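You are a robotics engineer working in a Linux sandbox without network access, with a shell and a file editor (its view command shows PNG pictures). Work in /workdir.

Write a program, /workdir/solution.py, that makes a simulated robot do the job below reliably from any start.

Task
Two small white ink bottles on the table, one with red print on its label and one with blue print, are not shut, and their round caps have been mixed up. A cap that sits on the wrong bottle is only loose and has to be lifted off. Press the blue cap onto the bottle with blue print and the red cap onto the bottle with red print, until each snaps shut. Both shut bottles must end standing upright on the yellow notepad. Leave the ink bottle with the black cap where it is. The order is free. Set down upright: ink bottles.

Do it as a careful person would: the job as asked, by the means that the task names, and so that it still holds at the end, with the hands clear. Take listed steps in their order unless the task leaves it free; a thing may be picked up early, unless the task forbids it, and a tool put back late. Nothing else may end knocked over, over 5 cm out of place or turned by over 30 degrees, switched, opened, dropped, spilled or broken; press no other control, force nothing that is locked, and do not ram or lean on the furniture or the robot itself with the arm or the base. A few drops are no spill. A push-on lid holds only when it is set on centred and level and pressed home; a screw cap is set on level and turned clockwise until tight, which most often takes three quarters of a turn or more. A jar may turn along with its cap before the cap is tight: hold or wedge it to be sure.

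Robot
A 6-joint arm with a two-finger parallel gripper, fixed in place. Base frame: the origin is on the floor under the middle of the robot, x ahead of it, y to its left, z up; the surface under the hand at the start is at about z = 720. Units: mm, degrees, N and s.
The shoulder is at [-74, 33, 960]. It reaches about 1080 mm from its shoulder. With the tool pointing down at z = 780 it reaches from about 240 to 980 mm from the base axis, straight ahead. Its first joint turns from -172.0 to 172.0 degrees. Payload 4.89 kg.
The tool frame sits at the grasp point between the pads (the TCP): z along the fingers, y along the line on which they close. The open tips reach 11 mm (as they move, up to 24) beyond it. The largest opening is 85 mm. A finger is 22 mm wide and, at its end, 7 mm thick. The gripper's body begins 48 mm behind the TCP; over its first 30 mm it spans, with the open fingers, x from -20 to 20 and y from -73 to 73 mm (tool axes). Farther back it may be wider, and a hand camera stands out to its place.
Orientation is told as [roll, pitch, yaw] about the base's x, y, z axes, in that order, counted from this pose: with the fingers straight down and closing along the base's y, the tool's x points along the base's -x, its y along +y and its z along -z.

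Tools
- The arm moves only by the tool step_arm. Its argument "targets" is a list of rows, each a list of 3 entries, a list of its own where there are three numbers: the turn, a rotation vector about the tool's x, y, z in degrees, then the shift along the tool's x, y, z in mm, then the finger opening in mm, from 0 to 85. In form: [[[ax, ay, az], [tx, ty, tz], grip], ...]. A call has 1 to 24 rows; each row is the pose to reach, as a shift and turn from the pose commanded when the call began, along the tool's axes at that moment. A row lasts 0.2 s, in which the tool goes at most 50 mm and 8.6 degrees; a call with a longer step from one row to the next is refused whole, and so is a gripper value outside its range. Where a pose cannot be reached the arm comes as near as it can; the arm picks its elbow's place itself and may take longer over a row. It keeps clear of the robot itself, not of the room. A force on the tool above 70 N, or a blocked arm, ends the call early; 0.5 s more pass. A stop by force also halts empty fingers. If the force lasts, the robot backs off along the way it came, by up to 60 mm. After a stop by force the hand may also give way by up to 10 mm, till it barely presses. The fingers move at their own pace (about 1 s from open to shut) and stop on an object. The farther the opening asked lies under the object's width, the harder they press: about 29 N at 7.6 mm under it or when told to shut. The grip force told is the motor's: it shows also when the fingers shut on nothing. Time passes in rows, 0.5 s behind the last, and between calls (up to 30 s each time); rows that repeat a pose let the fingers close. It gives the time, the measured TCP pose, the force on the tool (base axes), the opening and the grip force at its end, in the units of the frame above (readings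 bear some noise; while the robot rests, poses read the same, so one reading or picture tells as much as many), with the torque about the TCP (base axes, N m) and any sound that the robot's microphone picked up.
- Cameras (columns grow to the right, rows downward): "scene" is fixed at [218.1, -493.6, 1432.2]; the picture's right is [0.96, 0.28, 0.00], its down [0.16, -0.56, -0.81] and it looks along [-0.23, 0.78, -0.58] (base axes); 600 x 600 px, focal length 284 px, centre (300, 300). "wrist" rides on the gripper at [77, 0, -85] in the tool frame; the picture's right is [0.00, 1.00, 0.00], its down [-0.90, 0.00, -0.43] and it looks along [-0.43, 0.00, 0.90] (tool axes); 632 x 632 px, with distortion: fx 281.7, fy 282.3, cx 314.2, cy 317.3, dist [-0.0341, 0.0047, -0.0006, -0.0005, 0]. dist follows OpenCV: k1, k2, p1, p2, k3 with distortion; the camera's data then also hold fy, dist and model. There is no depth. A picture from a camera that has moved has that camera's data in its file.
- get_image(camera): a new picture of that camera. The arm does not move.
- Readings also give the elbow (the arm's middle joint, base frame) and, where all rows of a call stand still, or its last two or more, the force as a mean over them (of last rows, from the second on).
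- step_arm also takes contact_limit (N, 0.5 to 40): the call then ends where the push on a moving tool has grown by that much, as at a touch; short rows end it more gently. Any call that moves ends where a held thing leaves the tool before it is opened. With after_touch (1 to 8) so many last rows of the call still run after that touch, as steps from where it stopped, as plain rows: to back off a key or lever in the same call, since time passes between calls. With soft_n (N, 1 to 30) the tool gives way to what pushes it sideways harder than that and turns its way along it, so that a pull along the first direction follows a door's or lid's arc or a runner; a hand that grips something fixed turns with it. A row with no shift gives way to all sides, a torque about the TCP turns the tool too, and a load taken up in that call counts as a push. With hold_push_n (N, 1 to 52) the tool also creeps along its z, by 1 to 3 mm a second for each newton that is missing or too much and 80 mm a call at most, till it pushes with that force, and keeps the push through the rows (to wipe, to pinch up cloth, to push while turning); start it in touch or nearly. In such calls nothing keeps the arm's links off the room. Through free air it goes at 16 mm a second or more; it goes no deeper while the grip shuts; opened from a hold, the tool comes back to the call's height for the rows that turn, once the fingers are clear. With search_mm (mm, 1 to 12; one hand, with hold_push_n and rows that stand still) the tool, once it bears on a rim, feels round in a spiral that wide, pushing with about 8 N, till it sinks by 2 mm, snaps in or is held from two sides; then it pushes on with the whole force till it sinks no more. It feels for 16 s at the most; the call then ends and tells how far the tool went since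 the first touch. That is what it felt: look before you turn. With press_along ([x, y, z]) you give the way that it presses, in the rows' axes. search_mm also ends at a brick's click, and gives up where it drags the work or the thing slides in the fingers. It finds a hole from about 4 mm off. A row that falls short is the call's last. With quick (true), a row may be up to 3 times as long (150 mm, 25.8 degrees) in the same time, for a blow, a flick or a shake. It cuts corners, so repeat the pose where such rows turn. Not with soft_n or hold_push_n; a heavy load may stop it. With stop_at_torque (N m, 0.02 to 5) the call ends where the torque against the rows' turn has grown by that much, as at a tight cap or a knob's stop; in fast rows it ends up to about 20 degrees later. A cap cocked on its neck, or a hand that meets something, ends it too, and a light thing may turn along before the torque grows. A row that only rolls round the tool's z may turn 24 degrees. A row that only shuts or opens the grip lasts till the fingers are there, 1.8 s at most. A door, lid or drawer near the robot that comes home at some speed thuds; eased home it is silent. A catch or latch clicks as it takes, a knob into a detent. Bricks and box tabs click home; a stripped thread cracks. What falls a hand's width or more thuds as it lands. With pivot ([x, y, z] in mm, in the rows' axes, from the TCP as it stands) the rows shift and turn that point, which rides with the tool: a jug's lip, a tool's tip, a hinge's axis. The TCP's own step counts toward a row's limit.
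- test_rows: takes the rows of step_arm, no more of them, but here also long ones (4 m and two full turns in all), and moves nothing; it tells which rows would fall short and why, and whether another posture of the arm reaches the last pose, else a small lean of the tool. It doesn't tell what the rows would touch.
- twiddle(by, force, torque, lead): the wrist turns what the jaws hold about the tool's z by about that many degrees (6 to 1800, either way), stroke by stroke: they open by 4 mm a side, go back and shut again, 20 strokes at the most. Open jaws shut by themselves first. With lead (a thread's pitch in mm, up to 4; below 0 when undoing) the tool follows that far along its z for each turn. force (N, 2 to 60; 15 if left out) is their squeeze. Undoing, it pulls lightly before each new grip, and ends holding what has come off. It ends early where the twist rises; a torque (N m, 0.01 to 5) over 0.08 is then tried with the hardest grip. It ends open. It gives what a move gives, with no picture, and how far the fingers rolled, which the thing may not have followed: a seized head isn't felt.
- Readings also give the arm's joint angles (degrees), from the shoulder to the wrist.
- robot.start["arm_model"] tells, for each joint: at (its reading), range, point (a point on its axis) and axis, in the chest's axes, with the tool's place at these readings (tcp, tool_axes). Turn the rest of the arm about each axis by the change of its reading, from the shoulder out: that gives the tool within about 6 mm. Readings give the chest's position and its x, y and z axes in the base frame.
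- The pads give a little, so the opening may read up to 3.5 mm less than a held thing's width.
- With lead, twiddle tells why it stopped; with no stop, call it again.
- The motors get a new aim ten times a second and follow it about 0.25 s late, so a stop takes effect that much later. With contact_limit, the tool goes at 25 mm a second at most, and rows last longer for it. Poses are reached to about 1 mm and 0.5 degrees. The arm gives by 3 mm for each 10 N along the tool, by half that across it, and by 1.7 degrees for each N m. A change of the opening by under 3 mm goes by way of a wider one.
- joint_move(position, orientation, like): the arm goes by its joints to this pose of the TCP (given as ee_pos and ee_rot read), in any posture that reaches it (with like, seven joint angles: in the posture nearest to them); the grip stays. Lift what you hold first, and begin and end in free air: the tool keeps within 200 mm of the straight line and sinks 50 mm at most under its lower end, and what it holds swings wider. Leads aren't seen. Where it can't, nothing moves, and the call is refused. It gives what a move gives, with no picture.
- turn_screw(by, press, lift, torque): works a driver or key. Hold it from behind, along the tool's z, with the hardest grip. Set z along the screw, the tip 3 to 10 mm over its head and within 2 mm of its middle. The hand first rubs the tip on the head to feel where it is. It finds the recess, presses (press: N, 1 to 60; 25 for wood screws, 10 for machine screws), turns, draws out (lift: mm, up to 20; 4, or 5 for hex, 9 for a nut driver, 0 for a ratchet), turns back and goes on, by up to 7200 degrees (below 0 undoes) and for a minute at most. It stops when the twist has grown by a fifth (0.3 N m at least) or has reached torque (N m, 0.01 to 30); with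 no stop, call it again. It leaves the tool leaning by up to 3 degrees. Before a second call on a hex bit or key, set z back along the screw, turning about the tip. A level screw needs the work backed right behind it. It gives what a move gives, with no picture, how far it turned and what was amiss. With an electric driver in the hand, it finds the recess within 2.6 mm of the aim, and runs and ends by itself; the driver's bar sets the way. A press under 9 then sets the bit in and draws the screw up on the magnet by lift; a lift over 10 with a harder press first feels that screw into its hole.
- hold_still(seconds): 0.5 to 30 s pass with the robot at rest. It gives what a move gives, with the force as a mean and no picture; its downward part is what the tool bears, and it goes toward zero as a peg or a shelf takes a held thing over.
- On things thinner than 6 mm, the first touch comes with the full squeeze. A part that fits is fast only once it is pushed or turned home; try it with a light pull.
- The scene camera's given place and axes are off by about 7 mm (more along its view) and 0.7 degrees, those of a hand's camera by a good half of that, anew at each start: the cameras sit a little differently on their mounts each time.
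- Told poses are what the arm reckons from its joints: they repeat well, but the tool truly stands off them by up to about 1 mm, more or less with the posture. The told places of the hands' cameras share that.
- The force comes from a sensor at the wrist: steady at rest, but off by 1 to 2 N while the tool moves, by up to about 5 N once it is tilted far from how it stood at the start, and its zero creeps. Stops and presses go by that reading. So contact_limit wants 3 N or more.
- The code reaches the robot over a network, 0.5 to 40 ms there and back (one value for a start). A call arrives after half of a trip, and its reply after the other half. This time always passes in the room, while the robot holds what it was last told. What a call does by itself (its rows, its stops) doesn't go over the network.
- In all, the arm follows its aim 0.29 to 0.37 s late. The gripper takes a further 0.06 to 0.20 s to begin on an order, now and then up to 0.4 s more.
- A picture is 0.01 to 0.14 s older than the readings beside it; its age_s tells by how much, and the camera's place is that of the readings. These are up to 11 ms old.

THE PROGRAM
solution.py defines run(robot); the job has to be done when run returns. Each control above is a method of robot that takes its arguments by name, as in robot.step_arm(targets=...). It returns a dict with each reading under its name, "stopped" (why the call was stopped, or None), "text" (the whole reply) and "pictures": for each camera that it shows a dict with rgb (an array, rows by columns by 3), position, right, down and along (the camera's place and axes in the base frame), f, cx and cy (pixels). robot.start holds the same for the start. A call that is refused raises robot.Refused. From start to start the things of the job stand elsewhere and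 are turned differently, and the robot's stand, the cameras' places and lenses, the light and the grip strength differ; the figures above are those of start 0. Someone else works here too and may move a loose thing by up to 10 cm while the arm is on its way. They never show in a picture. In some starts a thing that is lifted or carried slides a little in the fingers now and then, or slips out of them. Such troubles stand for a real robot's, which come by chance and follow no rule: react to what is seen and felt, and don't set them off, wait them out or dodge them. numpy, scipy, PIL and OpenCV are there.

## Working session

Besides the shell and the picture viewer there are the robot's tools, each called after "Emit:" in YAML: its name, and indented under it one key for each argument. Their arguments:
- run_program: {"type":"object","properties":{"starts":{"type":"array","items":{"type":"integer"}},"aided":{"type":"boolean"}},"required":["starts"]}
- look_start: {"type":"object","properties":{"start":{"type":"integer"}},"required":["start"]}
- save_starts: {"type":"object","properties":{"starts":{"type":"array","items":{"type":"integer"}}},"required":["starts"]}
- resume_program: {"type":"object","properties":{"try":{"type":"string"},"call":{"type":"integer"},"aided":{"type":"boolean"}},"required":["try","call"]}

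Start 0 reads:
time_s: 0.0
ee_pos: [50.2, 513.7, 977.2]
ee_rot: [0.0, 0.0, -0.1]
ft_force: [0.0, 0.0, 0.0]
torque: [0.0, 0.0, 0.0]
grip_width: 85.1
finger_force: 0.0
joint angles: [76.0, 5.4, 0.0, 109.3, 114.7, 90.0, 76.0]
elbow: [62.9, 41.0, 1383.0]
chest position: [-0.1, -0.1, 960.1]
chest axes: [[1.0, 0.0, 0.0], [0.0, 1.0, 0.0], [0.0, 0.0, 1.0]]
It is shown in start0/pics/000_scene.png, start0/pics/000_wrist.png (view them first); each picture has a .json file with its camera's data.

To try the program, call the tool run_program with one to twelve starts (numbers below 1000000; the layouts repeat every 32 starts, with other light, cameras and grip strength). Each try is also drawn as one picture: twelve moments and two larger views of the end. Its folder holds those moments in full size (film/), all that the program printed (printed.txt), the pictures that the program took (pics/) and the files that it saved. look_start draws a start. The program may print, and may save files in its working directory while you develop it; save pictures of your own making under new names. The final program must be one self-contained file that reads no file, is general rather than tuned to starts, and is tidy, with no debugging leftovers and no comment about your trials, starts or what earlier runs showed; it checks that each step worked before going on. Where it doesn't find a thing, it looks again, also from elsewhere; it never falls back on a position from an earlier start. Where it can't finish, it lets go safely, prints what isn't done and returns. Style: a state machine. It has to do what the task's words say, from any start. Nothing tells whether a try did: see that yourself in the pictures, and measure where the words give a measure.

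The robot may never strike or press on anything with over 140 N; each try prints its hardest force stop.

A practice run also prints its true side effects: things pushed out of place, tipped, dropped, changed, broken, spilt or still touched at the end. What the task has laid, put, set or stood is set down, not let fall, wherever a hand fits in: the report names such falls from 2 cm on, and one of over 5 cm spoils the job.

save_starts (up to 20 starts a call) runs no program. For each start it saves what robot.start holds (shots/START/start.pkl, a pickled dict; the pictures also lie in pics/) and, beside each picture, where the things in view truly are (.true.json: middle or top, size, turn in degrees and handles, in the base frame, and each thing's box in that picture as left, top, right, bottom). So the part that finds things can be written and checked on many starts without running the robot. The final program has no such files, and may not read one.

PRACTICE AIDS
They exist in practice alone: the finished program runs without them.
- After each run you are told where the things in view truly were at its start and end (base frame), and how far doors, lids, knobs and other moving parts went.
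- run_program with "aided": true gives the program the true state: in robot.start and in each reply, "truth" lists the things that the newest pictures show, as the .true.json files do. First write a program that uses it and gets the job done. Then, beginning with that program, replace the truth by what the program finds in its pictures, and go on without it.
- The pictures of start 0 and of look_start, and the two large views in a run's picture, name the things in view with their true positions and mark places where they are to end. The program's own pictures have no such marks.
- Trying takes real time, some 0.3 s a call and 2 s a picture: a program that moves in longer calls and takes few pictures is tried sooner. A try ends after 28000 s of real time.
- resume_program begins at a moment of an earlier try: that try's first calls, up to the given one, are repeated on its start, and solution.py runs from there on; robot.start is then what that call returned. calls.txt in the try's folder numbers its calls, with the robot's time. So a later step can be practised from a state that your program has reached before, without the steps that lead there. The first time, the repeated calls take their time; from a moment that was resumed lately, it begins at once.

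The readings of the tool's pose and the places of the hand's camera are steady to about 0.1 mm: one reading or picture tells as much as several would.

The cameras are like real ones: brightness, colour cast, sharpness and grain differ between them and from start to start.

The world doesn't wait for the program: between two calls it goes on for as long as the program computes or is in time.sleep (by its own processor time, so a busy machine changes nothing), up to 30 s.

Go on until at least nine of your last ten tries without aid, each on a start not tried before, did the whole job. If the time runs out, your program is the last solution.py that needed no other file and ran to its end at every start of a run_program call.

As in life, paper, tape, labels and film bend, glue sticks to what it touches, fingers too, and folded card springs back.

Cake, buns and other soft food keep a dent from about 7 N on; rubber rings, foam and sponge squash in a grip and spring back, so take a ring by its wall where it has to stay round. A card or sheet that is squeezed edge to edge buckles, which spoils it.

```bash
cd /workdir; ls -laR . | head -50; cat start0/pics/*.json; nproc; python3 -c "import cv2, numpy, scipy; print(cv2.__version__, numpy.__version__, scipy.__version__)"
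```

```text
.:
total 16
drwxr-xr-x  4 agent agent 4096 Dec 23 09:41 .
drwxr-xr-x 22 root  root  4096 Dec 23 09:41 ..
drwxr-xr-x  2 agent agent 4096 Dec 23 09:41 pics
drwxr-xr-x  3 agent agent 4096 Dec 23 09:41 start0

./pics:
total 8
drwxr-xr-x 2 agent agent 4096 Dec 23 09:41 .
drwxr-xr-x 4 agent agent 4096 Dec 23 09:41 ..

./start0:
total 12
drwxr-xr-x 3 agent agent 4096 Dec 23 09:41 .
drwxr-xr-x 4 agent agent 4096 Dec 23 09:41 ..
drwxr-xr-x 2 agent agent 4096 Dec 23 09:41 pics

./start0/pics:
total 904
drwxr-xr-x 2 agent agent   4096 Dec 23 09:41 .
drwxr-xr-x 3 agent agent   4096 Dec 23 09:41 ..
-rw-r--r-- 1 agent agent    194 Jan  1  1970 000_scene.json
-rw-r--r-- 1 agent agent 391694 Jan  1  1970 000_scene.png
-rw-r--r-- 1 agent agent    273 Jan  1  1970 000_wrist.json
-rw-r--r-- 1 agent agent 513165 Jan  1  1970 000_wrist.png
{"position": [218.1, -493.6, 1432.2], "right": [0.9603, 0.279, 0.0], "down": [0.1619, -0.5573, -0.8144], "along": [-0.2272, 0.782, -0.5804], "f": 283.9, "cx": 300.0, "cy": 300.0, "age_s": 0.033}{"position": [-26.6, 514.7, 1061.1], "right": [0.0026, 1.0, 0.0018], "down": [0.9022, -0.0031, 0.4313], "along": [0.4313, 0.0006, -0.9022], "f": 281.7, "cx": 314.2, "cy": 317.3, "fy": 282.3, "dist": [-0.0341, 0.0047, -0.0006, -0.0005, 0], "model": "radial", "age_s": 0.025}2
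4.12.0 2.3.5 1.16.1
```

View /workdir/start0/pics/000_scene.png

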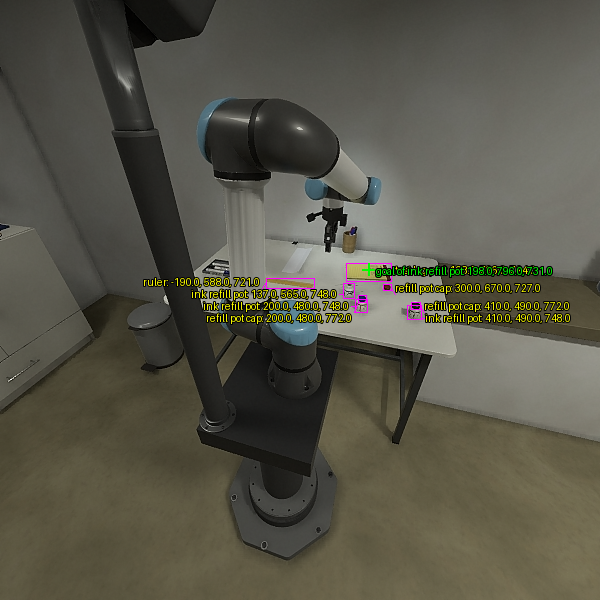

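View /workdir/start0/pics/000_wrist.png

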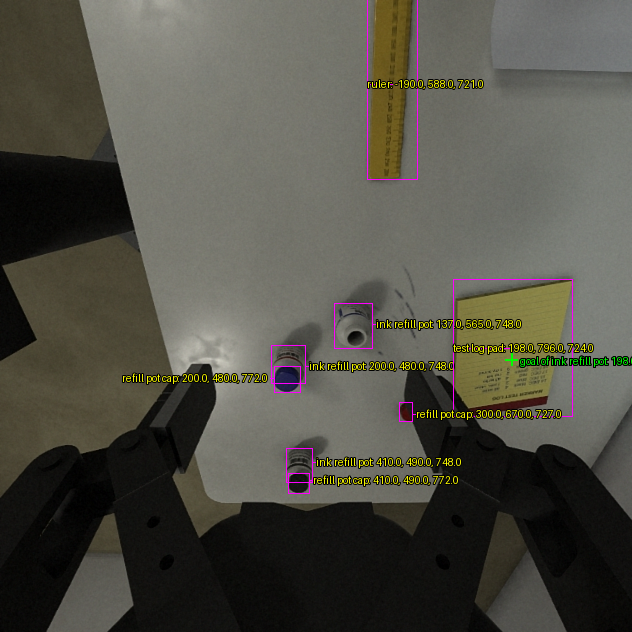

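Emit:
save_starts:
  starts: [0,1,2,3,4,5,6,7,8,9,10,11,12,13,14,15]

```text
shots/0: start.pkl, pics/000_scene.true.json, pics/000_wrist.true.json
shots/1: start.pkl, pics/000_scene.true.json, pics/000_wrist.true.json
shots/2: start.pkl, pics/000_scene.true.json, pics/000_wrist.true.json
shots/3: start.pkl, pics/000_scene.true.json, pics/000_wrist.true.json
shots/4: start.pkl, pics/000_scene.true.json, pics/000_wrist.true.json
shots/5: start.pkl, pics/000_scene.true.json, pics/000_wrist.true.json
shots/6: start.pkl, pics/000_scene.true.json, pics/000_wrist.true.json
shots/7: start.pkl, pics/000_scene.true.json, pics/000_wrist.true.json
shots/8: start.pkl, pics/000_scene.true.json, pics/000_wrist.true.json
shots/9: start.pkl, pics/000_scene.true.json, pics/000_wrist.true.json
shots/10: start.pkl, pics/000_scene.true.json, pics/000_wrist.true.json
shots/11: start.pkl, pics/000_scene.true.json, pics/000_wrist.true.json
shots/12: start.pkl, pics/000_scene.true.json, pics/000_wrist.true.json
shots/13: start.pkl, pics/000_scene.true.json, pics/000_wrist.true.json
shots/14: start.pkl, pics/000_scene.true.json, pics/000_wrist.true.json
shots/15: start.pkl, pics/000_scene.true.json, pics/000_wrist.true.json
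```

```bash
cd /workdir; ls -R shots/0; cat shots/0/pics/*.true.json; echo; python3 -c "
import pickle
d=pickle.load(open('shots/0/start.pkl','rb'))
for k,v in d.items():
    if k=='pictures':
        for c,p in v.items(): print(c,{a:(b if a!='rgb' else b.shape) for a,b in p.items()})
    else: print(k,repr(v))
"
```

```text
shots/0:
pics
start.pkl

shots/0/pics:
000_scene.json
000_scene.png
000_scene.true.json
000_wrist.json
000_wrist.png
000_wrist.true.json
{"time_s": 0.0, "things": [{"name": "ink refill pot", "centre": [137.0, 565.0, 748.0], "size": [44.0, 44.0, 56.0], "yaw": -46.0, "tilt": 0, "foot_top_z": [720.0, 776.0], "box": [343, 283, 354, 298]}, {"name": "ink refill pot", "centre": [200.0, 480.0, 748.0], "size": [44.0, 44.0, 56.0], "yaw": 0.0, "tilt": 0, "foot_top_z": [720.0, 776.0], "box": [355, 299, 367, 312]}, {"name": "test log pad", "centre": [198.0, 796.0, 724.0], "size": [148.0, 210.0, 8.0], "yaw": -79.0, "tilt": 0, "foot_top_z": [720.0, 728.0], "box": [346, 263, 391, 281]}, {"name": "refill pot cap", "centre": [200.0, 480.0, 772.0], "size": [32.0, 32.0, 13.0], "yaw": 0.0, "tilt": 0, "foot_top_z": [765.0, 778.0], "box": [358, 295, 366, 302]}, {"name": "ruler", "centre": [-190.0, 588.0, 721.0], "size": [312.0, 34.0, 3.0], "yaw": 2.0, "tilt": 0, "foot_top_z": [720.0, 723.0], "box": [266, 278, 314, 288]}, {"name": "refill pot cap", "centre": [300.0, 670.0, 727.0], "size": [32.0, 32.0, 13.0], "yaw": 0.0, "tilt": 0, "foot_top_z": [720.0, 733.0], "box": [383, 284, 391, 290]}, {"name": "refill pot cap", "centre": [410.0, 490.0, 772.0], "size": [32.0, 32.0, 13.0], "yaw": 0.0, "tilt": 0, "foot_top_z": [765.0, 779.0], "box": [411, 302, 420, 309]}, {"name": "ink refill pot", "centre": [410.0, 490.0, 748.0], "size": [44.0, 44.0, 56.0], "yaw": 0.0, "tilt": 0, "foot_top_z":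 [720.0, 776.0], "box": [407, 305, 421, 319]}]}{"time_s": 0.0, "things": [{"name": "ink refill pot", "centre": [137.0, 565.0, 748.0], "size": [44.0, 44.0, 56.0], "yaw": -46.0, "tilt": 0, "foot_top_z": [720.0, 776.0], "box": [334, 303, 372, 348]}, {"name": "ink refill pot", "centre": [200.0, 480.0, 748.0], "size": [44.0, 44.0, 56.0], "yaw": 0.0, "tilt": 0, "foot_top_z": [720.0, 776.0], "box": [271, 345, 305, 383]}, {"name": "test log pad", "centre": [198.0, 796.0, 724.0], "size": [148.0, 210.0, 8.0], "yaw": -79.0, "tilt": 0, "foot_top_z": [720.0, 728.0], "box": [453, 279, 572, 416]}, {"name": "refill pot cap", "centre": [200.0, 480.0, 772.0], "size": [32.0, 32.0, 13.0], "yaw": 0.0, "tilt": 0, "foot_top_z": [765.0, 778.0], "box": [274, 366, 300, 392]}, {"name": "ruler", "centre": [-190.0, 588.0, 721.0], "size": [312.0, 34.0, 3.0], "yaw": 2.0, "tilt": 0, "foot_top_z": [720.0, 723.0], "box": [367, -13, 417, 179]}, {"name": "refill pot cap", "centre": [300.0, 670.0, 727.0], "size": [32.0, 32.0, 13.0], "yaw": 0.0, "tilt": 0, "foot_top_z": [720.0, 733.0], "box": [399, 402, 412, 421]}, {"name": "refill pot cap", "centre": [410.0, 490.0, 772.0], "size": [32.0, 32.0, 13.0], "yaw": 0.0, "tilt": 0, "foot_top_z": [765.0, 779.0], "box": [288, 473, 309, 493]}, {"name": "ink refill pot", "centre": [410.0, 490.0, 748.0], "size": [44.0, 44.0, 56.0], "yaw": 0.0, "tilt": 0, "foot_top_z": [720.0, 776.0], "box": [286, 448, 312, 482]}]}
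stopped None
text 'time_s: 0.0\nee_pos: [50.2, 513.7, 977.2]\nee_rot: [0.0, 0.0, -0.1]\nft_force: [0.0, 0.0, 0.0]\ntorque: [0.0, 0.0, 0.0]\ngrip_width: 85.1\nfinger_force: 0.0\njoint angles: [76.0, 5.4, 0.0, 109.3, 114.7, 90.0, 76.0]\nelbow: [62.9, 41.0, 1383.0]\nchest position: [-0.1, -0.1, 960.1]\nchest axes: [[1.0, 0.0, 0.0], [0.0, 1.0, 0.0], [0.0, 0.0, 1.0]]'
time_s 0.0
ee_pos [50.2, 513.7, 977.2]
ee_rot [0.0, 0.0, -0.1]
ft_force [0.0, 0.0, 0.0]
torque [0.0, 0.0, 0.0]
grip_width 85.1
finger_force 0.0
joint angles [76.0, 5.4, 0.0, 109.3, 114.7, 90.0, 76.0]
elbow [62.9, 41.0, 1383.0]
chest position [-0.1, -0.1, 960.1]
chest axes [[1.0, 0.0, 0.0], [0.0, 1.0, 0.0], [0.0, 0.0, 1.0]]
scene {'position': array([ 218.1, -493.6, 1432.2]), 'right': array([0.9603, 0.279 , 0.    ]), 'down': array([ 0.1619, -0.5573, -0.8144]), 'along': array([-0.2272,  0.782 , -0.5804]), 'f': 283.9, 'cx': 300.0, 'cy': 300.0, 'age_s': 0.033, 'rgb': (600, 600, 3)}
wrist {'position': array([ -26.6,  514.7, 1061.1]), 'right': array([0.0026, 1.    , 0.0018]), 'down': array([ 0.9022, -0.0031,  0.4313]), 'along': array([ 4.313e-01,  6.000e-04, -9.022e-01]), 'f': 281.7, 'cx': 314.2, 'cy': 317.3, 'fy': 282.3, 'dist': array([-0.0341,  0.0047, -0.0006, -0.0005,  0.    ]), 'model': 'radial', 'age_s': 0.025, 'rgb': (632, 632, 3)}
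arm_model {'at': [75.98, 5.4, 0.0, 109.32, 114.72, 89.97, 76.05], 'range': [[-170.0, 170.0], [-95.0, 112.0], [0.0, 0.0], [2.0, 164.0], [-66.0, 273.0], [-170.0, 170.0], [-175.0, 175.0]], 'point': [[60.0, 0.0, 0.0], [-73.9, 33.4, 0.0], [-73.9, 33.4, 0.0], [62.9, 40.5, 423.1], [149.2, 386.0, 259.2], [26.0, 416.8, 259.2], [50.2, 513.8, 159.2]], 'axis': [[0.0, 0.0, 1.0], [-0.9702, 0.2423, 0.0], [0.0, 0.0, 0.0], [-0.9702, 0.2423, 0.0], [0.9702, -0.2423, 0.0], [-0.2423, -0.9702, 0.0], [-0.0005, 0.0001, -1.0]], 'slides': [False, False, False, False, False, False, False], 'tcp': [50.1, 513.8, 17.1], 'tool_axes': [[-1.0, 0.0013, 0.0005], [0.0013, 1.0, 0.0001], [-0.0005, 0.0001, -1.0]]}
```

```bash
cd /workdir; cat > summ.py <<'E'
import pickle,json,sys,glob,os
for s in sorted(int(x) for x in os.listdir('shots')):
    d=pickle.load(open(f'shots/{s}/start.pkl','rb'))
    print('==',s,d['ee_pos'],d['ee_rot'],d['joint angles'],d['chest position'], 'scene',d['pictures']['scene']['position'])
    seen={}
    for c in ('scene','wrist'):
        for t in json.load(open(f'shots/{s}/pics/000_{c}.true.json'))['things']:
            seen.setdefault((t['name'],tuple(t['centre'])),[t,''])[1]+=c[0]
    for k in sorted(seen):
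        t,w=seen[k]; print('   ',t['name'],t['centre'],t['size'],t['yaw'],t['tilt'],t['foot_top_z'],w)
E
python3 summ.py
python3 -c "
from PIL import Image
for c in ('wrist','scene'):
  for h in (0,1):
    W=Image.new('RGB',(632*3,632*3))
    for i in range(8):
        W.paste(Image.open(f'shots/{i+8*h}/pics/000_{c}.png'),(632*(i%3),632*(i//3)))
    W.save(f'/tmp/{c}{h}.png')
"
```

```text
== 0 [50.2, 513.7, 977.2] [0.0, 0.0, -0.1] [76.0, 5.4, 0.0, 109.3, 114.7, 90.0, 76.0] [-0.1, -0.1, 960.1] scene [ 218.1 -493.6 1432.2]
    ink refill pot [137.0, 565.0, 748.0] [44.0, 44.0, 56.0] -46.0 0 [720.0, 776.0] sw
    ink refill pot [200.0, 480.0, 748.0] [44.0, 44.0, 56.0] 0.0 0 [720.0, 776.0] sw
    ink refill pot [410.0, 490.0, 748.0] [44.0, 44.0, 56.0] 0.0 0 [720.0, 776.0] sw
    refill pot cap [200.0, 480.0, 772.0] [32.0, 32.0, 13.0] 0.0 0 [765.0, 778.0] sw
    refill pot cap [300.0, 670.0, 727.0] [32.0, 32.0, 13.0] 0.0 0 [720.0, 733.0] sw
    refill pot cap [410.0, 490.0, 772.0] [32.0, 32.0, 13.0] 0.0 0 [765.0, 779.0] sw
    ruler [-190.0, 588.0, 721.0] [312.0, 34.0, 3.0] 2.0 0 [720.0, 723.0] sw
    test log pad [198.0, 796.0, 724.0] [148.0, 210.0, 8.0] -79.0 0 [720.0, 728.0] sw
== 1 [-124.9, 542.3, 1038.6] [0.0, 0.1, 0.0] [95.3, 10.4, 0.0, 94.0, 104.4, 89.9, 95.2] [0.2, 0.1, 960.0] scene [ 215.7  502.  1270.4]
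    ink refill pot [75.0, 595.0, 748.0] [44.0, 44.0, 56.0] -11.0 0 [720.0, 776.0] sw
    ink refill pot [250.0, 541.0, 748.0] [44.0, 44.0, 56.0] 0.0 0 [720.0, 776.0] sw
    marker cap [-418.0, 578.0, 732.0] [17.0, 17.0, 34.0] -92.0 90 [721.0, 742.0] sw
    marker cap [-418.0, 641.0, 732.0] [17.0, 17.0, 34.0] 92.0 90 [721.0, 742.0] swTraceback (most recent call last):
  File "/workdir/summ.py", line 10, in <module>
    t,w=seen[k]; print('   ',t['name'],t['centre'],t['size'],t['yaw'],t['tilt'],t['foot_top_z'],w)
                                                   ~^^^^^^^^
KeyError: 'size'
```

View /tmp/wrist0.png

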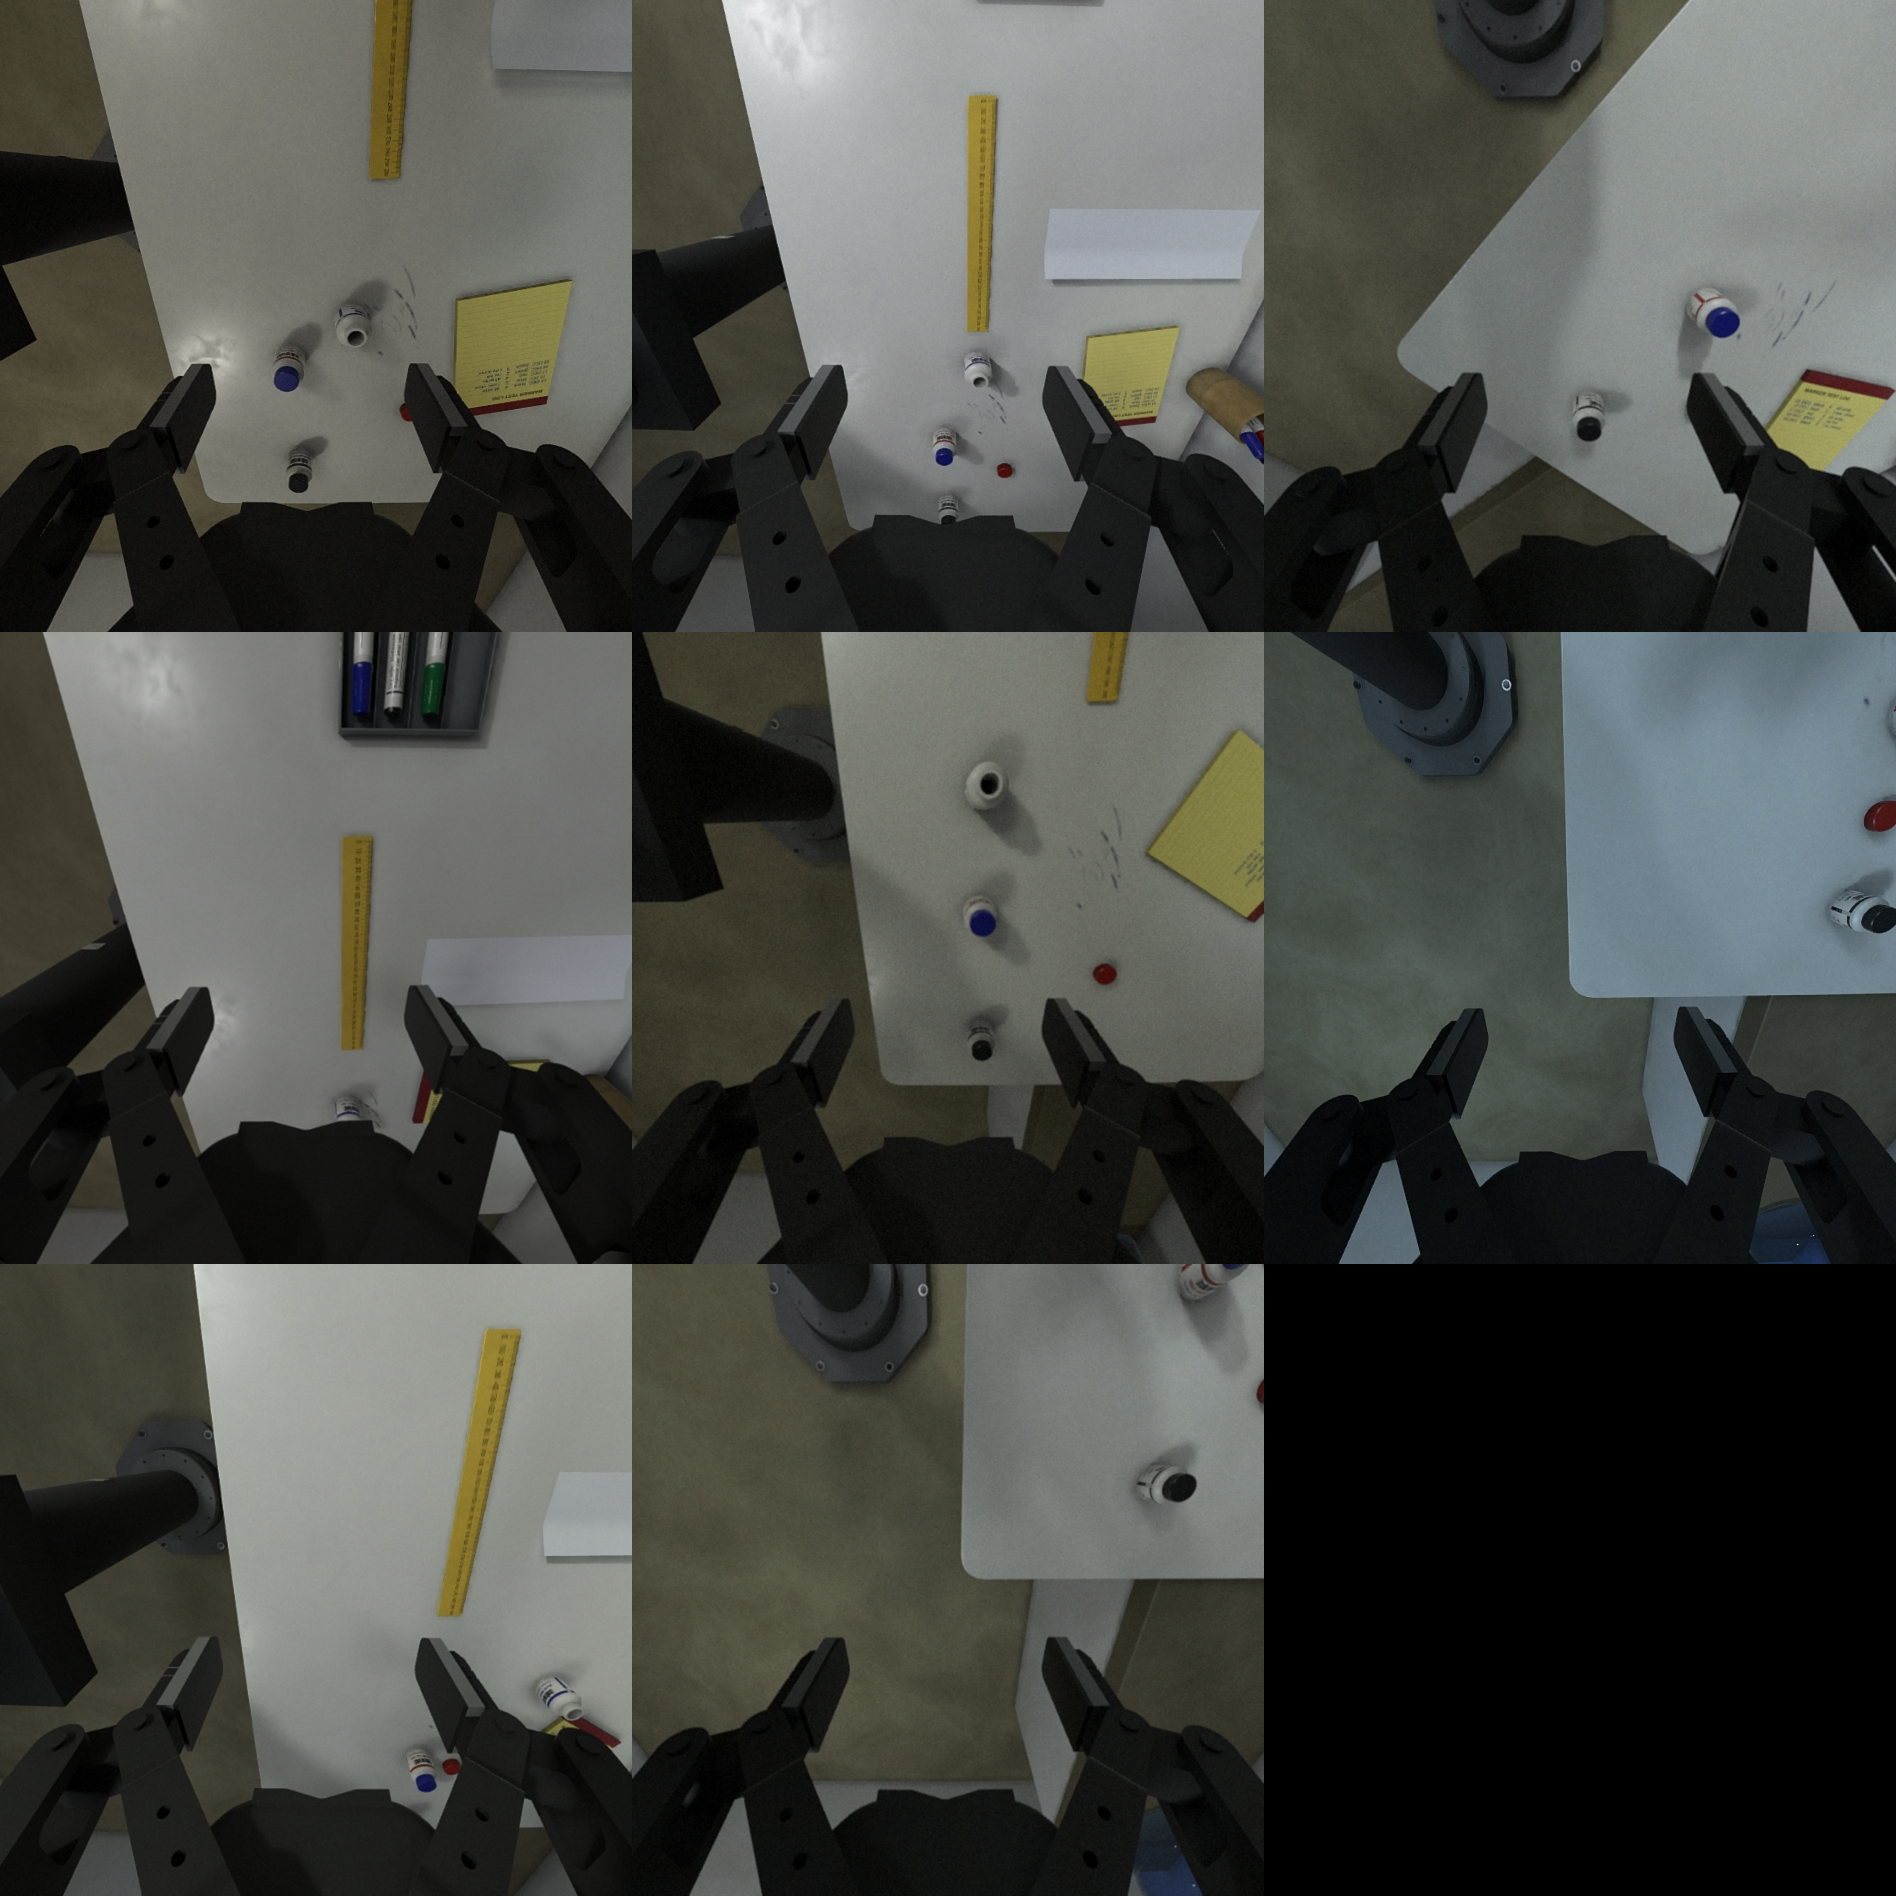

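View /tmp/wrist1.png

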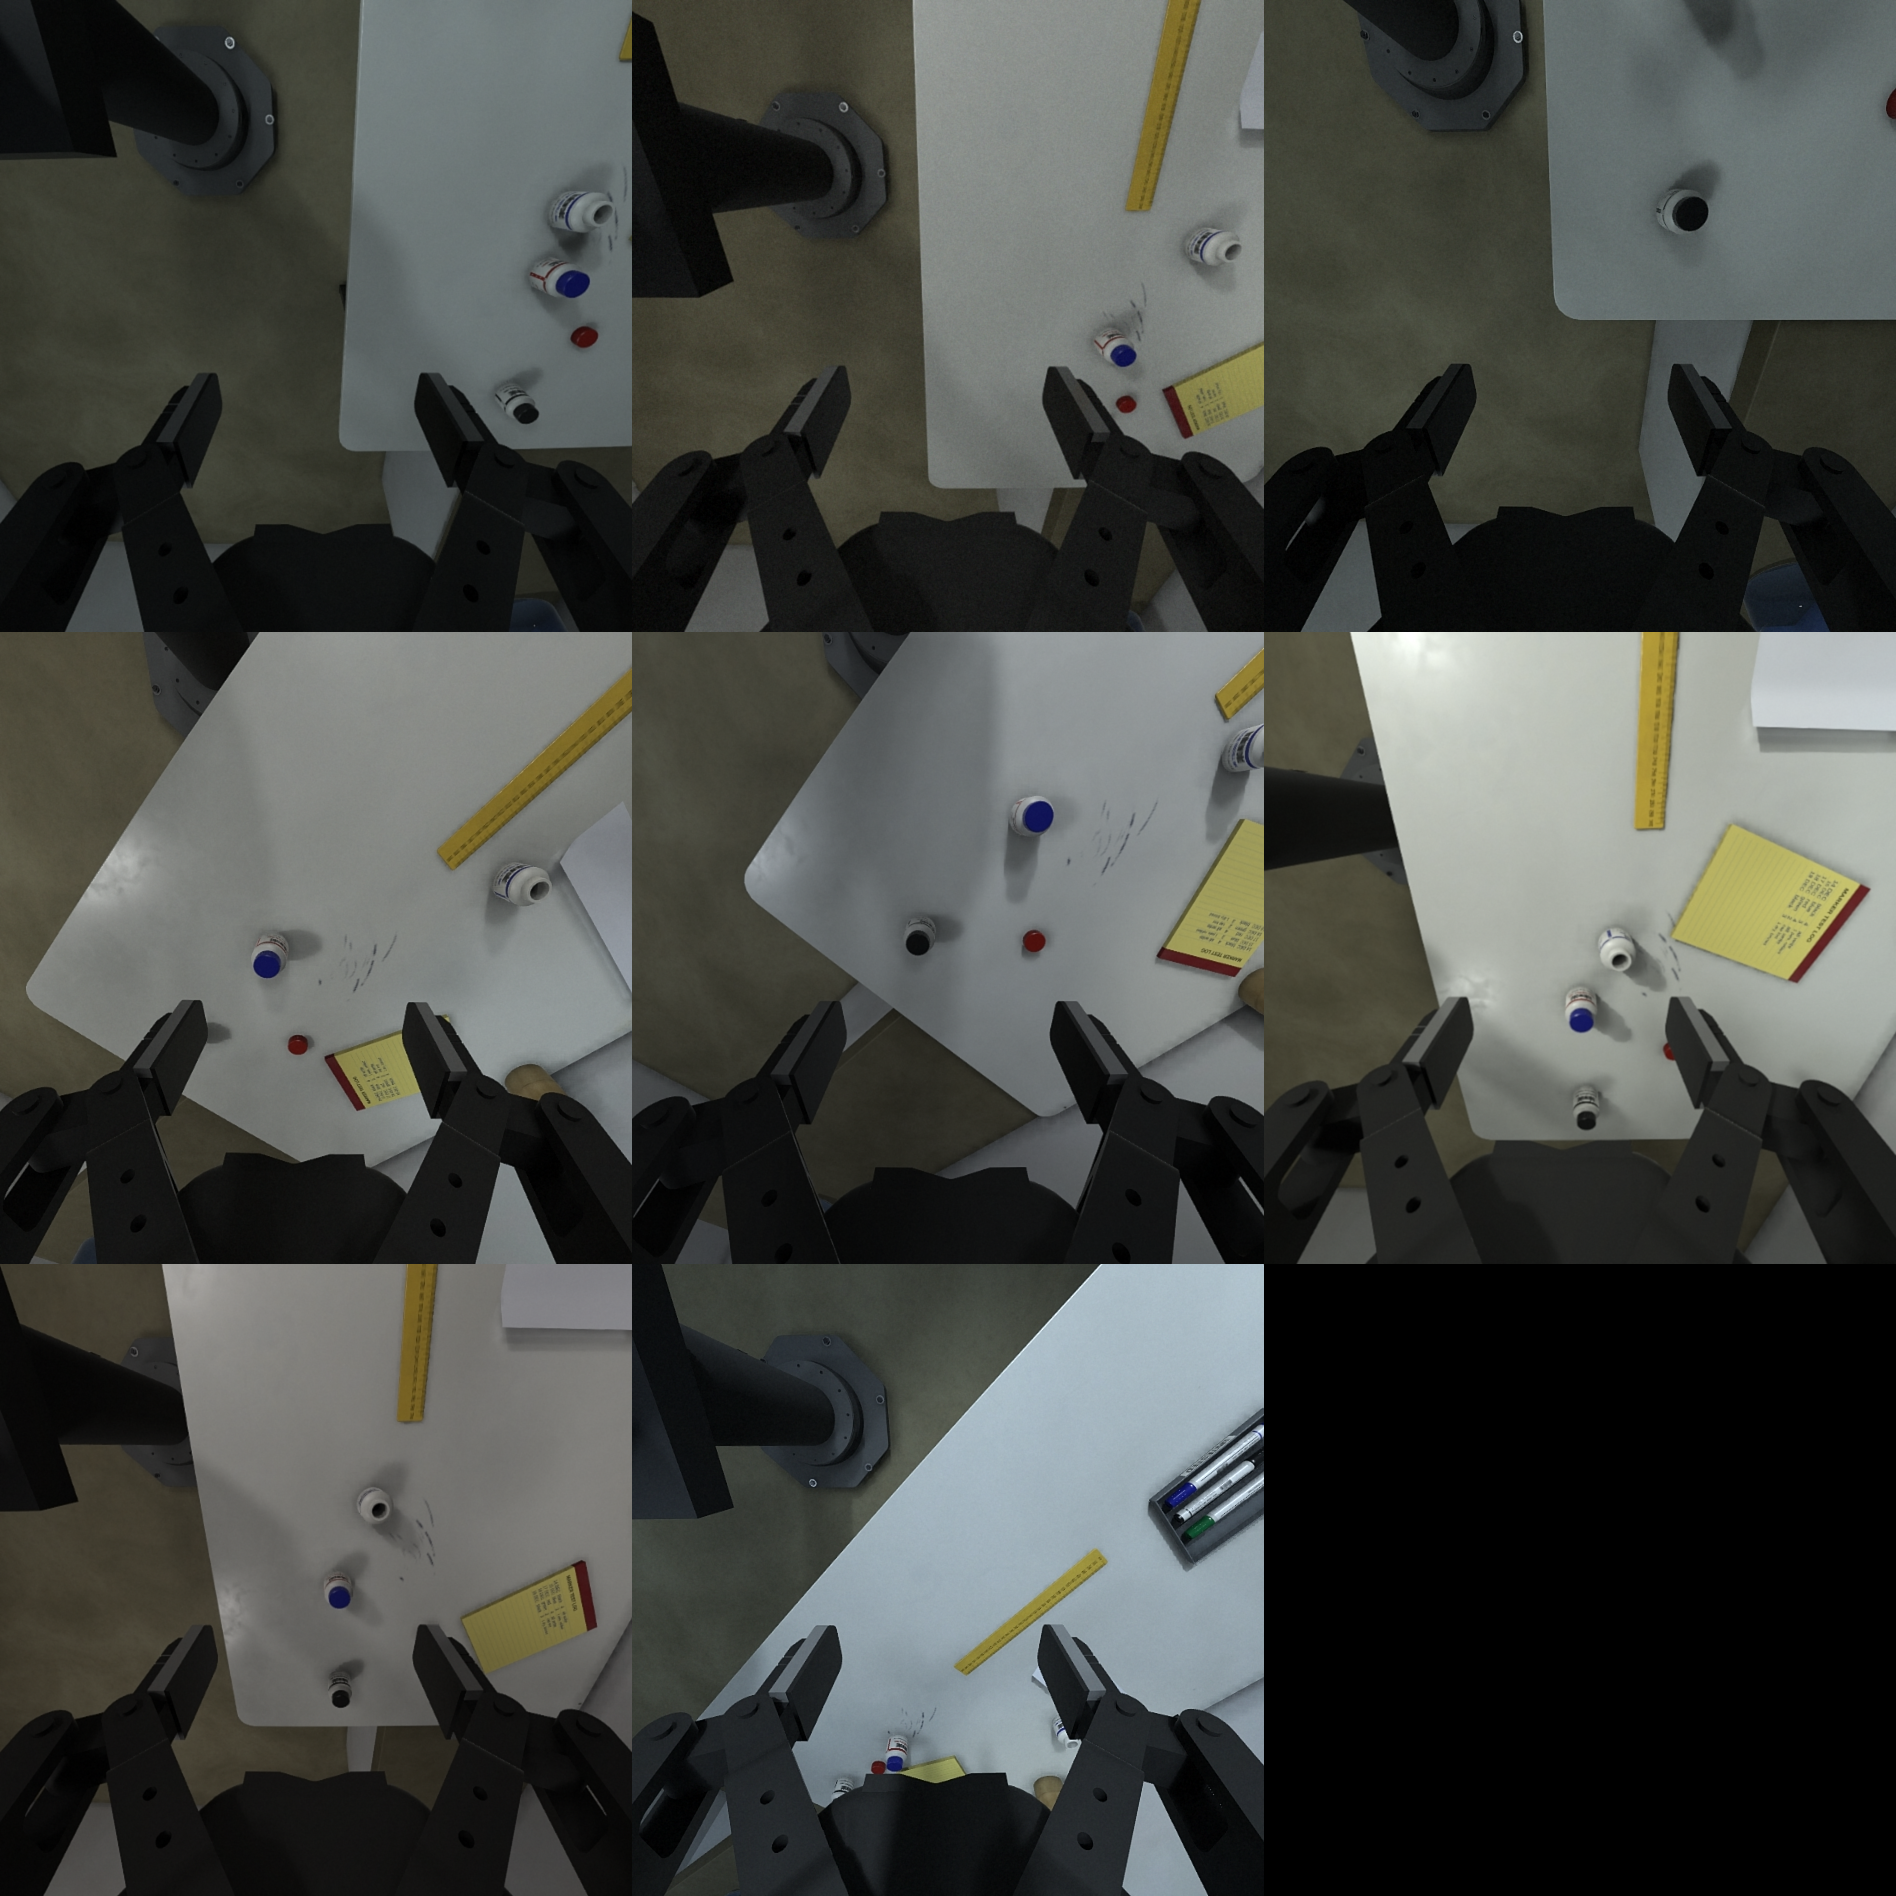

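```bash
cd /workdir; sed -i "s/t,w=seen\[k\]; print.*/t,w=seen[k]\n        if 'marker' in t['name']: continue\n        print('   ',t['name'],t['centre'],t.get('size'),t.get('yaw'),t.get('tilt'),t.get('foot_top_z'),w)/" summ.py; python3 summ.py
```

```text
== 0 [50.2, 513.7, 977.2] [0.0, 0.0, -0.1] [76.0, 5.4, 0.0, 109.3, 114.7, 90.0, 76.0] [-0.1, -0.1, 960.1] scene [ 218.1 -493.6 1432.2]
    ink refill pot [137.0, 565.0, 748.0] [44.0, 44.0, 56.0] -46.0 0 [720.0, 776.0] sw
    ink refill pot [200.0, 480.0, 748.0] [44.0, 44.0, 56.0] 0.0 0 [720.0, 776.0] sw
    ink refill pot [410.0, 490.0, 748.0] [44.0, 44.0, 56.0] 0.0 0 [720.0, 776.0] sw
    refill pot cap [200.0, 480.0, 772.0] [32.0, 32.0, 13.0] 0.0 0 [765.0, 778.0] sw
    refill pot cap [300.0, 670.0, 727.0] [32.0, 32.0, 13.0] 0.0 0 [720.0, 733.0] sw
    refill pot cap [410.0, 490.0, 772.0] [32.0, 32.0, 13.0] 0.0 0 [765.0, 779.0] sw
    ruler [-190.0, 588.0, 721.0] [312.0, 34.0, 3.0] 2.0 0 [720.0, 723.0] sw
    test log pad [198.0, 796.0, 724.0] [148.0, 210.0, 8.0] -79.0 0 [720.0, 728.0] sw
== 1 [-124.9, 542.3, 1038.6] [0.0, 0.1, 0.0] [95.3, 10.4, 0.0, 94.0, 104.4, 89.9, 95.2] [0.2, 0.1, 960.0] scene [ 215.7  502.  1270.4]
    ink refill pot [75.0, 595.0, 748.0] [44.0, 44.0, 56.0] -11.0 0 [720.0, 776.0] sw
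    ink refill pot [250.0, 541.0, 748.0] [44.0, 44.0, 56.0] 0.0 0 [720.0, 776.0] sw
    paper strip [-126.0, 831.0, 724.0] None None None None sw
    ruler [-140.0, 588.0, 721.0] [312.0, 34.0, 3.0] 2.0 0 [720.0, 723.0] sw
    test log pad [117.0, 862.0, 724.0] [148.0, 210.0, 8.0] -82.0 0 [720.0, 728.0] sw
== 2 [537.0, 160.2, 958.7] [0.2, 0.1, 0.0] [3.0, 5.2, 0.0, 112.6, 117.6, 89.8, 3.0] [-0.0, -0.1, 960.1] scene [  56.6 -495.4 1275.8]
    ink refill pot [565.0, 609.0, 748.0] [44.0, 44.0, 56.0] -114.0 0 [720.0, 776.0] sw
    ink refill pot [594.0, 311.0, 748.0] [44.0, 44.0, 56.0] -45.0 0 [720.0, 776.0] sw
    ink refill pot [749.0, 170.0, 748.0] [44.0, 44.0, 56.0] -45.0 0 [720.0, 776.0] sw
    refill pot cap [594.0, 311.0, 772.0] [32.0, 32.0, 13.0] -45.0 0 [765.0, 778.0] sw
    refill pot cap [749.0, 170.0, 772.0] [32.0, 32.0, 13.0] -45.0 0 [765.0, 779.0] sw
    refill pot cap [756.0, 333.0, 727.0] [32.0, 32.0, 13.0] -45.0 0 [720.0, 733.0] sw
    test log pad [812.0, 525.0, 724.0] [148.0, 210.0, 8.0] 76.0 0 [720.0, 728.0] sw
== 3 [-292.4, 531.6, 960.4] [0.1, -0.1, 0.0] [111.5, 22.4, 0.0, 90.2, 112.6, 90.1, 111.4] [-0.1, -0.1, 960.0] scene [ 396.2 -492.8 1276.6]
    ink refill pot [96.0, 591.0, 748.0] [44.0, 44.0, 56.0] -23.0 0 [720.0, 776.0] sw
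    ink refill pot [200.0, 551.0, 748.0] [44.0, 44.0, 56.0] 0.0 0 [720.0, 776.0] sw
    paper strip [-176.0, 831.0, 724.0] None None None None sw
    ruler [-190.0, 588.0, 721.0] [312.0, 34.0, 3.0] 2.0 0 [720.0, 723.0] sw
    test log pad [73.0, 822.0, 724.0] [148.0, 210.0, 8.0] -179.0 0 [720.0, 728.0] sw
== 4 [160.2, 426.5, 1011.0] [0.0, 0.0, -0.1] [58.9, -7.2, 0.0, 116.3, 109.2, 90.0, 59.0] [0.1, -0.0, 960.1] scene [ 398.5 -642.5 1274. ]
    ink refill pot [50.0, 470.0, 748.0] [44.0, 44.0, 56.0] 0.0 0 [720.0, 776.0] sw
    ink refill pot [200.0, 470.0, 748.0] [44.0, 44.0, 56.0] 0.0 0 [720.0, 776.0] sw
    ink refill pot [410.0, 480.0, 748.0] [44.0, 44.0, 56.0] 0.0 0 [720.0, 776.0] sw
    refill pot cap [200.0, 470.0, 772.0] [32.0, 32.0, 13.0] 0.0 0 [765.0, 778.0] sw
    refill pot cap [300.0, 670.0, 727.0] [32.0, 32.0, 13.0] 0.0 0 [720.0, 733.0] sw
    refill pot cap [410.0, 480.0, 772.0] [32.0, 32.0, 13.0] 0.0 0 [765.0, 779.0] sw
    test log pad [102.0, 811.0, 724.0] [148.0, 210.0, 8.0] -27.0 0 [720.0, 728.0] sw
== 5 [434.6, 415.4, 988.1] [0.0, 0.0, 0.0] [34.1, 10.8, 0.0, 101.3, 112.1, 90.0, 34.1] [0.1, 0.0, 959.9] scene [  48.6 -644.2 1431.4]
    ink refill pot [148.0, 925.0, 748.0] [44.0, 44.0, 56.0] 94.0 0 [720.0, 776.0] sw
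    ink refill pot [250.0, 761.0, 748.0] [44.0, 44.0, 56.0] 0.0 0 [720.0, 776.0] sw
    ink refill pot [460.0, 771.0, 748.0] [44.0, 44.0, 56.0] 0.0 0 [720.0, 776.0] sw
    refill pot cap [350.0, 770.0, 727.0] [32.0, 32.0, 13.0] 0.0 0 [720.0, 733.0] sw
    refill pot cap [460.0, 771.0, 772.0] [32.0, 32.0, 13.0] 0.0 0 [765.0, 779.0] sw
    test log pad [323.0, 935.0, 724.0] [148.0, 210.0, 8.0] 127.0 0 [720.0, 728.0] sw
== 6 [-61.5, 460.3, 965.9] [-0.1, 0.0, 0.0] [88.4, 1.0, 0.0, 115.8, 116.7, 90.0, 88.4] [-0.0, -0.0, 959.9] scene [ 397.2 -492.4 1435.8]
    ink refill pot [198.0, 834.0, 748.0] [44.0, 44.0, 56.0] -90.0 0 [720.0, 776.0] sw
    ink refill pot [371.0, 650.0, 748.0] [44.0, 44.0, 56.0] 0.0 0 [720.0, 776.0] sw
    ruler [-90.0, 638.0, 721.0] [312.0, 34.0, 3.0] 2.0 0 [720.0, 723.0] sw
    test log pad [384.0, 903.0, 724.0] [148.0, 210.0, 8.0] 58.0 0 [720.0, 728.0] sw
== 7 [498.9, 277.9, 1025.8] [0.0, 0.1, 0.1] [17.4, 3.7, 0.0, 103.5, 107.2, 90.0, 17.3] [0.2, -0.0, 960.2] scene [ 220.4 -644.  1431.6]
    ink refill pot [189.0, 621.0, 748.0] [44.0, 44.0, 56.0] -114.0 0 [720.0, 776.0] sw
    ink refill pot [250.0, 543.0, 748.0] [44.0, 44.0, 56.0] 0.0 0 [720.0, 776.0] sw
    ink refill pot [460.0, 553.0, 748.0] [44.0, 44.0, 56.0] 0.0 0 [720.0, 776.0] sw
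    refill pot cap [250.0, 543.0, 772.0] [32.0, 32.0, 13.0] 0.0 0 [765.0, 778.0] sw
    refill pot cap [460.0, 553.0, 772.0] [32.0, 32.0, 13.0] 0.0 0 [765.0, 779.0] sw
    test log pad [273.0, 845.0, 724.0] [148.0, 210.0, 8.0] -64.0 0 [720.0, 728.0] sw
== 8 [272.9, 353.9, 1008.3] [0.0, 0.1, 0.0] [40.0, -10.9, 0.0, 119.7, 108.8, 90.0, 40.0] [0.1, -0.0, 959.8] scene [ 397.3  647.1 1269.8]
    ink refill pot [218.0, 671.0, 748.0] [44.0, 44.0, 56.0] 69.0 0 [720.0, 776.0] sw
    ink refill pot [300.0, 672.0, 748.0] [44.0, 44.0, 56.0] 0.0 0 [720.0, 776.0] sw
    refill pot cap [300.0, 672.0, 772.0] [32.0, 32.0, 13.0] 0.0 0 [765.0, 778.0] sw
    test log pad [211.0, 898.0, 724.0] [148.0, 210.0, 8.0] -16.0 0 [720.0, 728.0] sw
== 9 [114.1, 436.5, 1031.7] [0.0, 0.0, 0.0] [65.2, -7.9, 0.0, 113.8, 105.9, 90.0, 65.2] [0.1, 0.0, 960.0] scene [ 398.2 -493.  1433.2]
    ink refill pot [108.0, 796.0, 748.0] [44.0, 44.0, 56.0] 73.0 0 [720.0, 776.0] sw
    ink refill pot [264.0, 700.0, 748.0] [44.0, 44.0, 56.0] 0.0 0 [720.0, 776.0] sw
    refill pot cap [264.0, 700.0, 772.0] [32.0, 32.0, 13.0] 0.0 0 [765.0, 778.0] sw
    ruler [-90.0, 688.0, 721.0] [312.0, 34.0, 3.0] 2.0 0 [720.0, 723.0] sw
    test log pad [371.0, 961.0, 724.0] [148.0, 210.0, 8.0] -145.0 0 [720.0, 728.0] sw
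== 10 [461.1, 379.8, 980.8] [0.1, 0.0, -0.1] [29.4, 10.3, 0.0, 103.1, 113.4, 89.9, 29.4] [-0.1, 0.1, 959.8] scene [ 221.5  650.2 1428.9]
    ink refill pot [113.0, 614.0, 748.0] [44.0, 44.0, 56.0] 100.0 0 [720.0, 776.0] sw
    ink refill pot [200.0, 484.0, 748.0] [44.0, 44.0, 56.0] 0.0 0 [720.0, 776.0] sw
    ink refill pot [410.0, 494.0, 748.0] [44.0, 44.0, 56.0] 0.0 0 [720.0, 776.0] sw
    refill pot cap [200.0, 484.0, 772.0] [32.0, 32.0, 13.0] 0.0 0 [765.0, 778.0] sw
    refill pot cap [410.0, 494.0, 772.0] [32.0, 32.0, 13.0] 0.0 0 [765.0, 779.0] sw
    test log pad [94.0, 777.0, 724.0] [148.0, 210.0, 8.0] -105.0 0 [720.0, 728.0] sw
== 11 [461.0, 248.0, 989.0] [0.0, -0.1, 0.0] [15.2, -1.2, 0.0, 114.3, 113.2, 90.0, 15.2] [0.0, 0.0, 960.0] scene [  55.6  499.  1431.2]
    ink refill pot [453.0, 495.0, 748.0] [44.0, 44.0, 56.0] 42.0 0 [720.0, 776.0] sw
    ink refill pot [548.0, 194.0, 748.0] [44.0, 44.0, 56.0] -45.0 0 [720.0, 776.0] sw
    ink refill pot [704.0, 53.0, 748.0] [44.0, 44.0, 56.0] -45.0 0 [720.0, 776.0] sw
    refill pot cap [548.0, 194.0, 772.0] [32.0, 32.0, 13.0] -45.0 0 [765.0, 778.0] sw
    refill pot cap [704.0, 53.0, 772.0] [32.0, 32.0, 13.0] -45.0 0 [765.0, 779.0] sw
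    refill pot cap [721.0, 226.0, 727.0] [32.0, 32.0, 13.0] -45.0 0 [720.0, 733.0] sw
    ruler [317.0, 515.0, 721.0] [312.0, 34.0, 3.0] -43.0 0 [720.0, 723.0] sw
    test log pad [774.0, 397.0, 724.0] [148.0, 210.0, 8.0] -154.0 0 [720.0, 728.0] sw
== 12 [587.3, 128.2, 1039.7] [-0.1, 0.0, 0.1] [-0.6, 6.3, 0.0, 98.5, 104.9, 90.1, -0.7] [-0.0, 0.0, 959.9] scene [ 224.9  647.3 1431. ]
    ink refill pot [436.0, 485.0, 748.0] [44.0, 44.0, 56.0] 94.0 0 [720.0, 776.0] sw
    ink refill pot [513.0, 231.0, 748.0] [44.0, 44.0, 56.0] -45.0 0 [720.0, 776.0] sw
    ink refill pot [669.0, 89.0, 748.0] [44.0, 44.0, 56.0] -45.0 0 [720.0, 776.0] sw
    refill pot cap [513.0, 231.0, 772.0] [32.0, 32.0, 13.0] -45.0 0 [765.0, 778.0] sw
    refill pot cap [669.0, 89.0, 772.0] [32.0, 32.0, 13.0] -45.0 0 [765.0, 779.0] sw
    refill pot cap [686.0, 262.0, 727.0] [32.0, 32.0, 13.0] -45.0 0 [720.0, 733.0] sw
    test log pad [631.0, 565.0, 724.0] [148.0, 210.0, 8.0] -104.0 0 [720.0, 728.0] sw
== 13 [82.0, 557.6, 983.8] [0.0, 0.0, 0.0] [73.9, 10.9, 0.0, 101.9, 112.8, 90.0, 73.8] [-0.0, 0.1, 960.0] scene [ 217.7  649.7 1269.2]
    ink refill pot [159.0, 612.0, 748.0] [44.0, 44.0, 56.0] 116.0 0 [720.0, 776.0] sw
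    ink refill pot [250.0, 567.0, 748.0] [44.0, 44.0, 56.0] 0.0 0 [720.0, 776.0] sw
    ink refill pot [460.0, 577.0, 748.0] [44.0, 44.0, 56.0] 0.0 0 [720.0, 776.0] sw
    refill pot cap [250.0, 567.0, 772.0] [32.0, 32.0, 13.0] 0.0 0 [765.0, 778.0] sw
    refill pot cap [350.0, 720.0, 727.0] [32.0, 32.0, 13.0] 0.0 0 [720.0, 733.0] sw
    refill pot cap [460.0, 577.0, 772.0] [32.0, 32.0, 13.0] 0.0 0 [765.0, 779.0] sw
    ruler [-140.0, 638.0, 721.0] [312.0, 34.0, 3.0] 2.0 0 [720.0, 723.0] sw
    test log pad [115.0, 810.0, 724.0] [148.0, 210.0, 8.0] -20.0 0 [720.0, 728.0] sw
== 14 [172.1, 469.2, 1054.3] [0.0, 0.0, 0.0] [60.4, -2.5, 0.0, 105.5, 103.0, 90.0, 60.4] [0.1, 0.1, 960.0] scene [ 400.1 -491.9 1276.1]
    ink refill pot [171.0, 552.0, 748.0] [44.0, 44.0, 56.0] 43.0 0 [720.0, 776.0] sw
    ink refill pot [300.0, 505.0, 748.0] [44.0, 44.0, 56.0] 0.0 0 [720.0, 776.0] sw
    refill pot cap [300.0, 505.0, 772.0] [32.0, 32.0, 13.0] 0.0 0 [765.0, 778.0] sw
    refill pot cap [400.0, 670.0, 727.0] [32.0, 32.0, 13.0] 0.0 0 [720.0, 733.0] sw
    refill pot cap [510.0, 515.0, 772.0] [32.0, 32.0, 13.0] 0.0 0 [765.0, 779.0] sw
    ruler [-90.0, 588.0, 721.0] [312.0, 34.0, 3.0] 2.0 0 [720.0, 723.0] sw
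    test log pad [378.0, 853.0, 724.0] [148.0, 210.0, 8.0] 31.0 0 [720.0, 728.0] sw
== 15 [165.7, 414.1, 1035.6] [0.1, -0.1, 0.0] [57.4, -9.9, 0.0, 114.9, 105.1, 90.0, 57.4] [0.0, 0.1, 959.8] scene [  52.7 -493.8 1272.5]
    ink refill pot [607.0, 663.0, 748.0] [44.0, 44.0, 56.0] 18.0 0 [720.0, 776.0] sw
    ink refill pot [668.0, 314.0, 748.0] [44.0, 44.0, 56.0] -45.0 0 [720.0, 776.0] sw
    ruler [352.0, 550.0, 721.0] [312.0, 34.0, 3.0] -43.0 0 [720.0, 723.0] sw
    test log pad [845.0, 408.0, 724.0] [148.0, 210.0, 8.0] -68.0 0 [720.0, 728.0] sw
```

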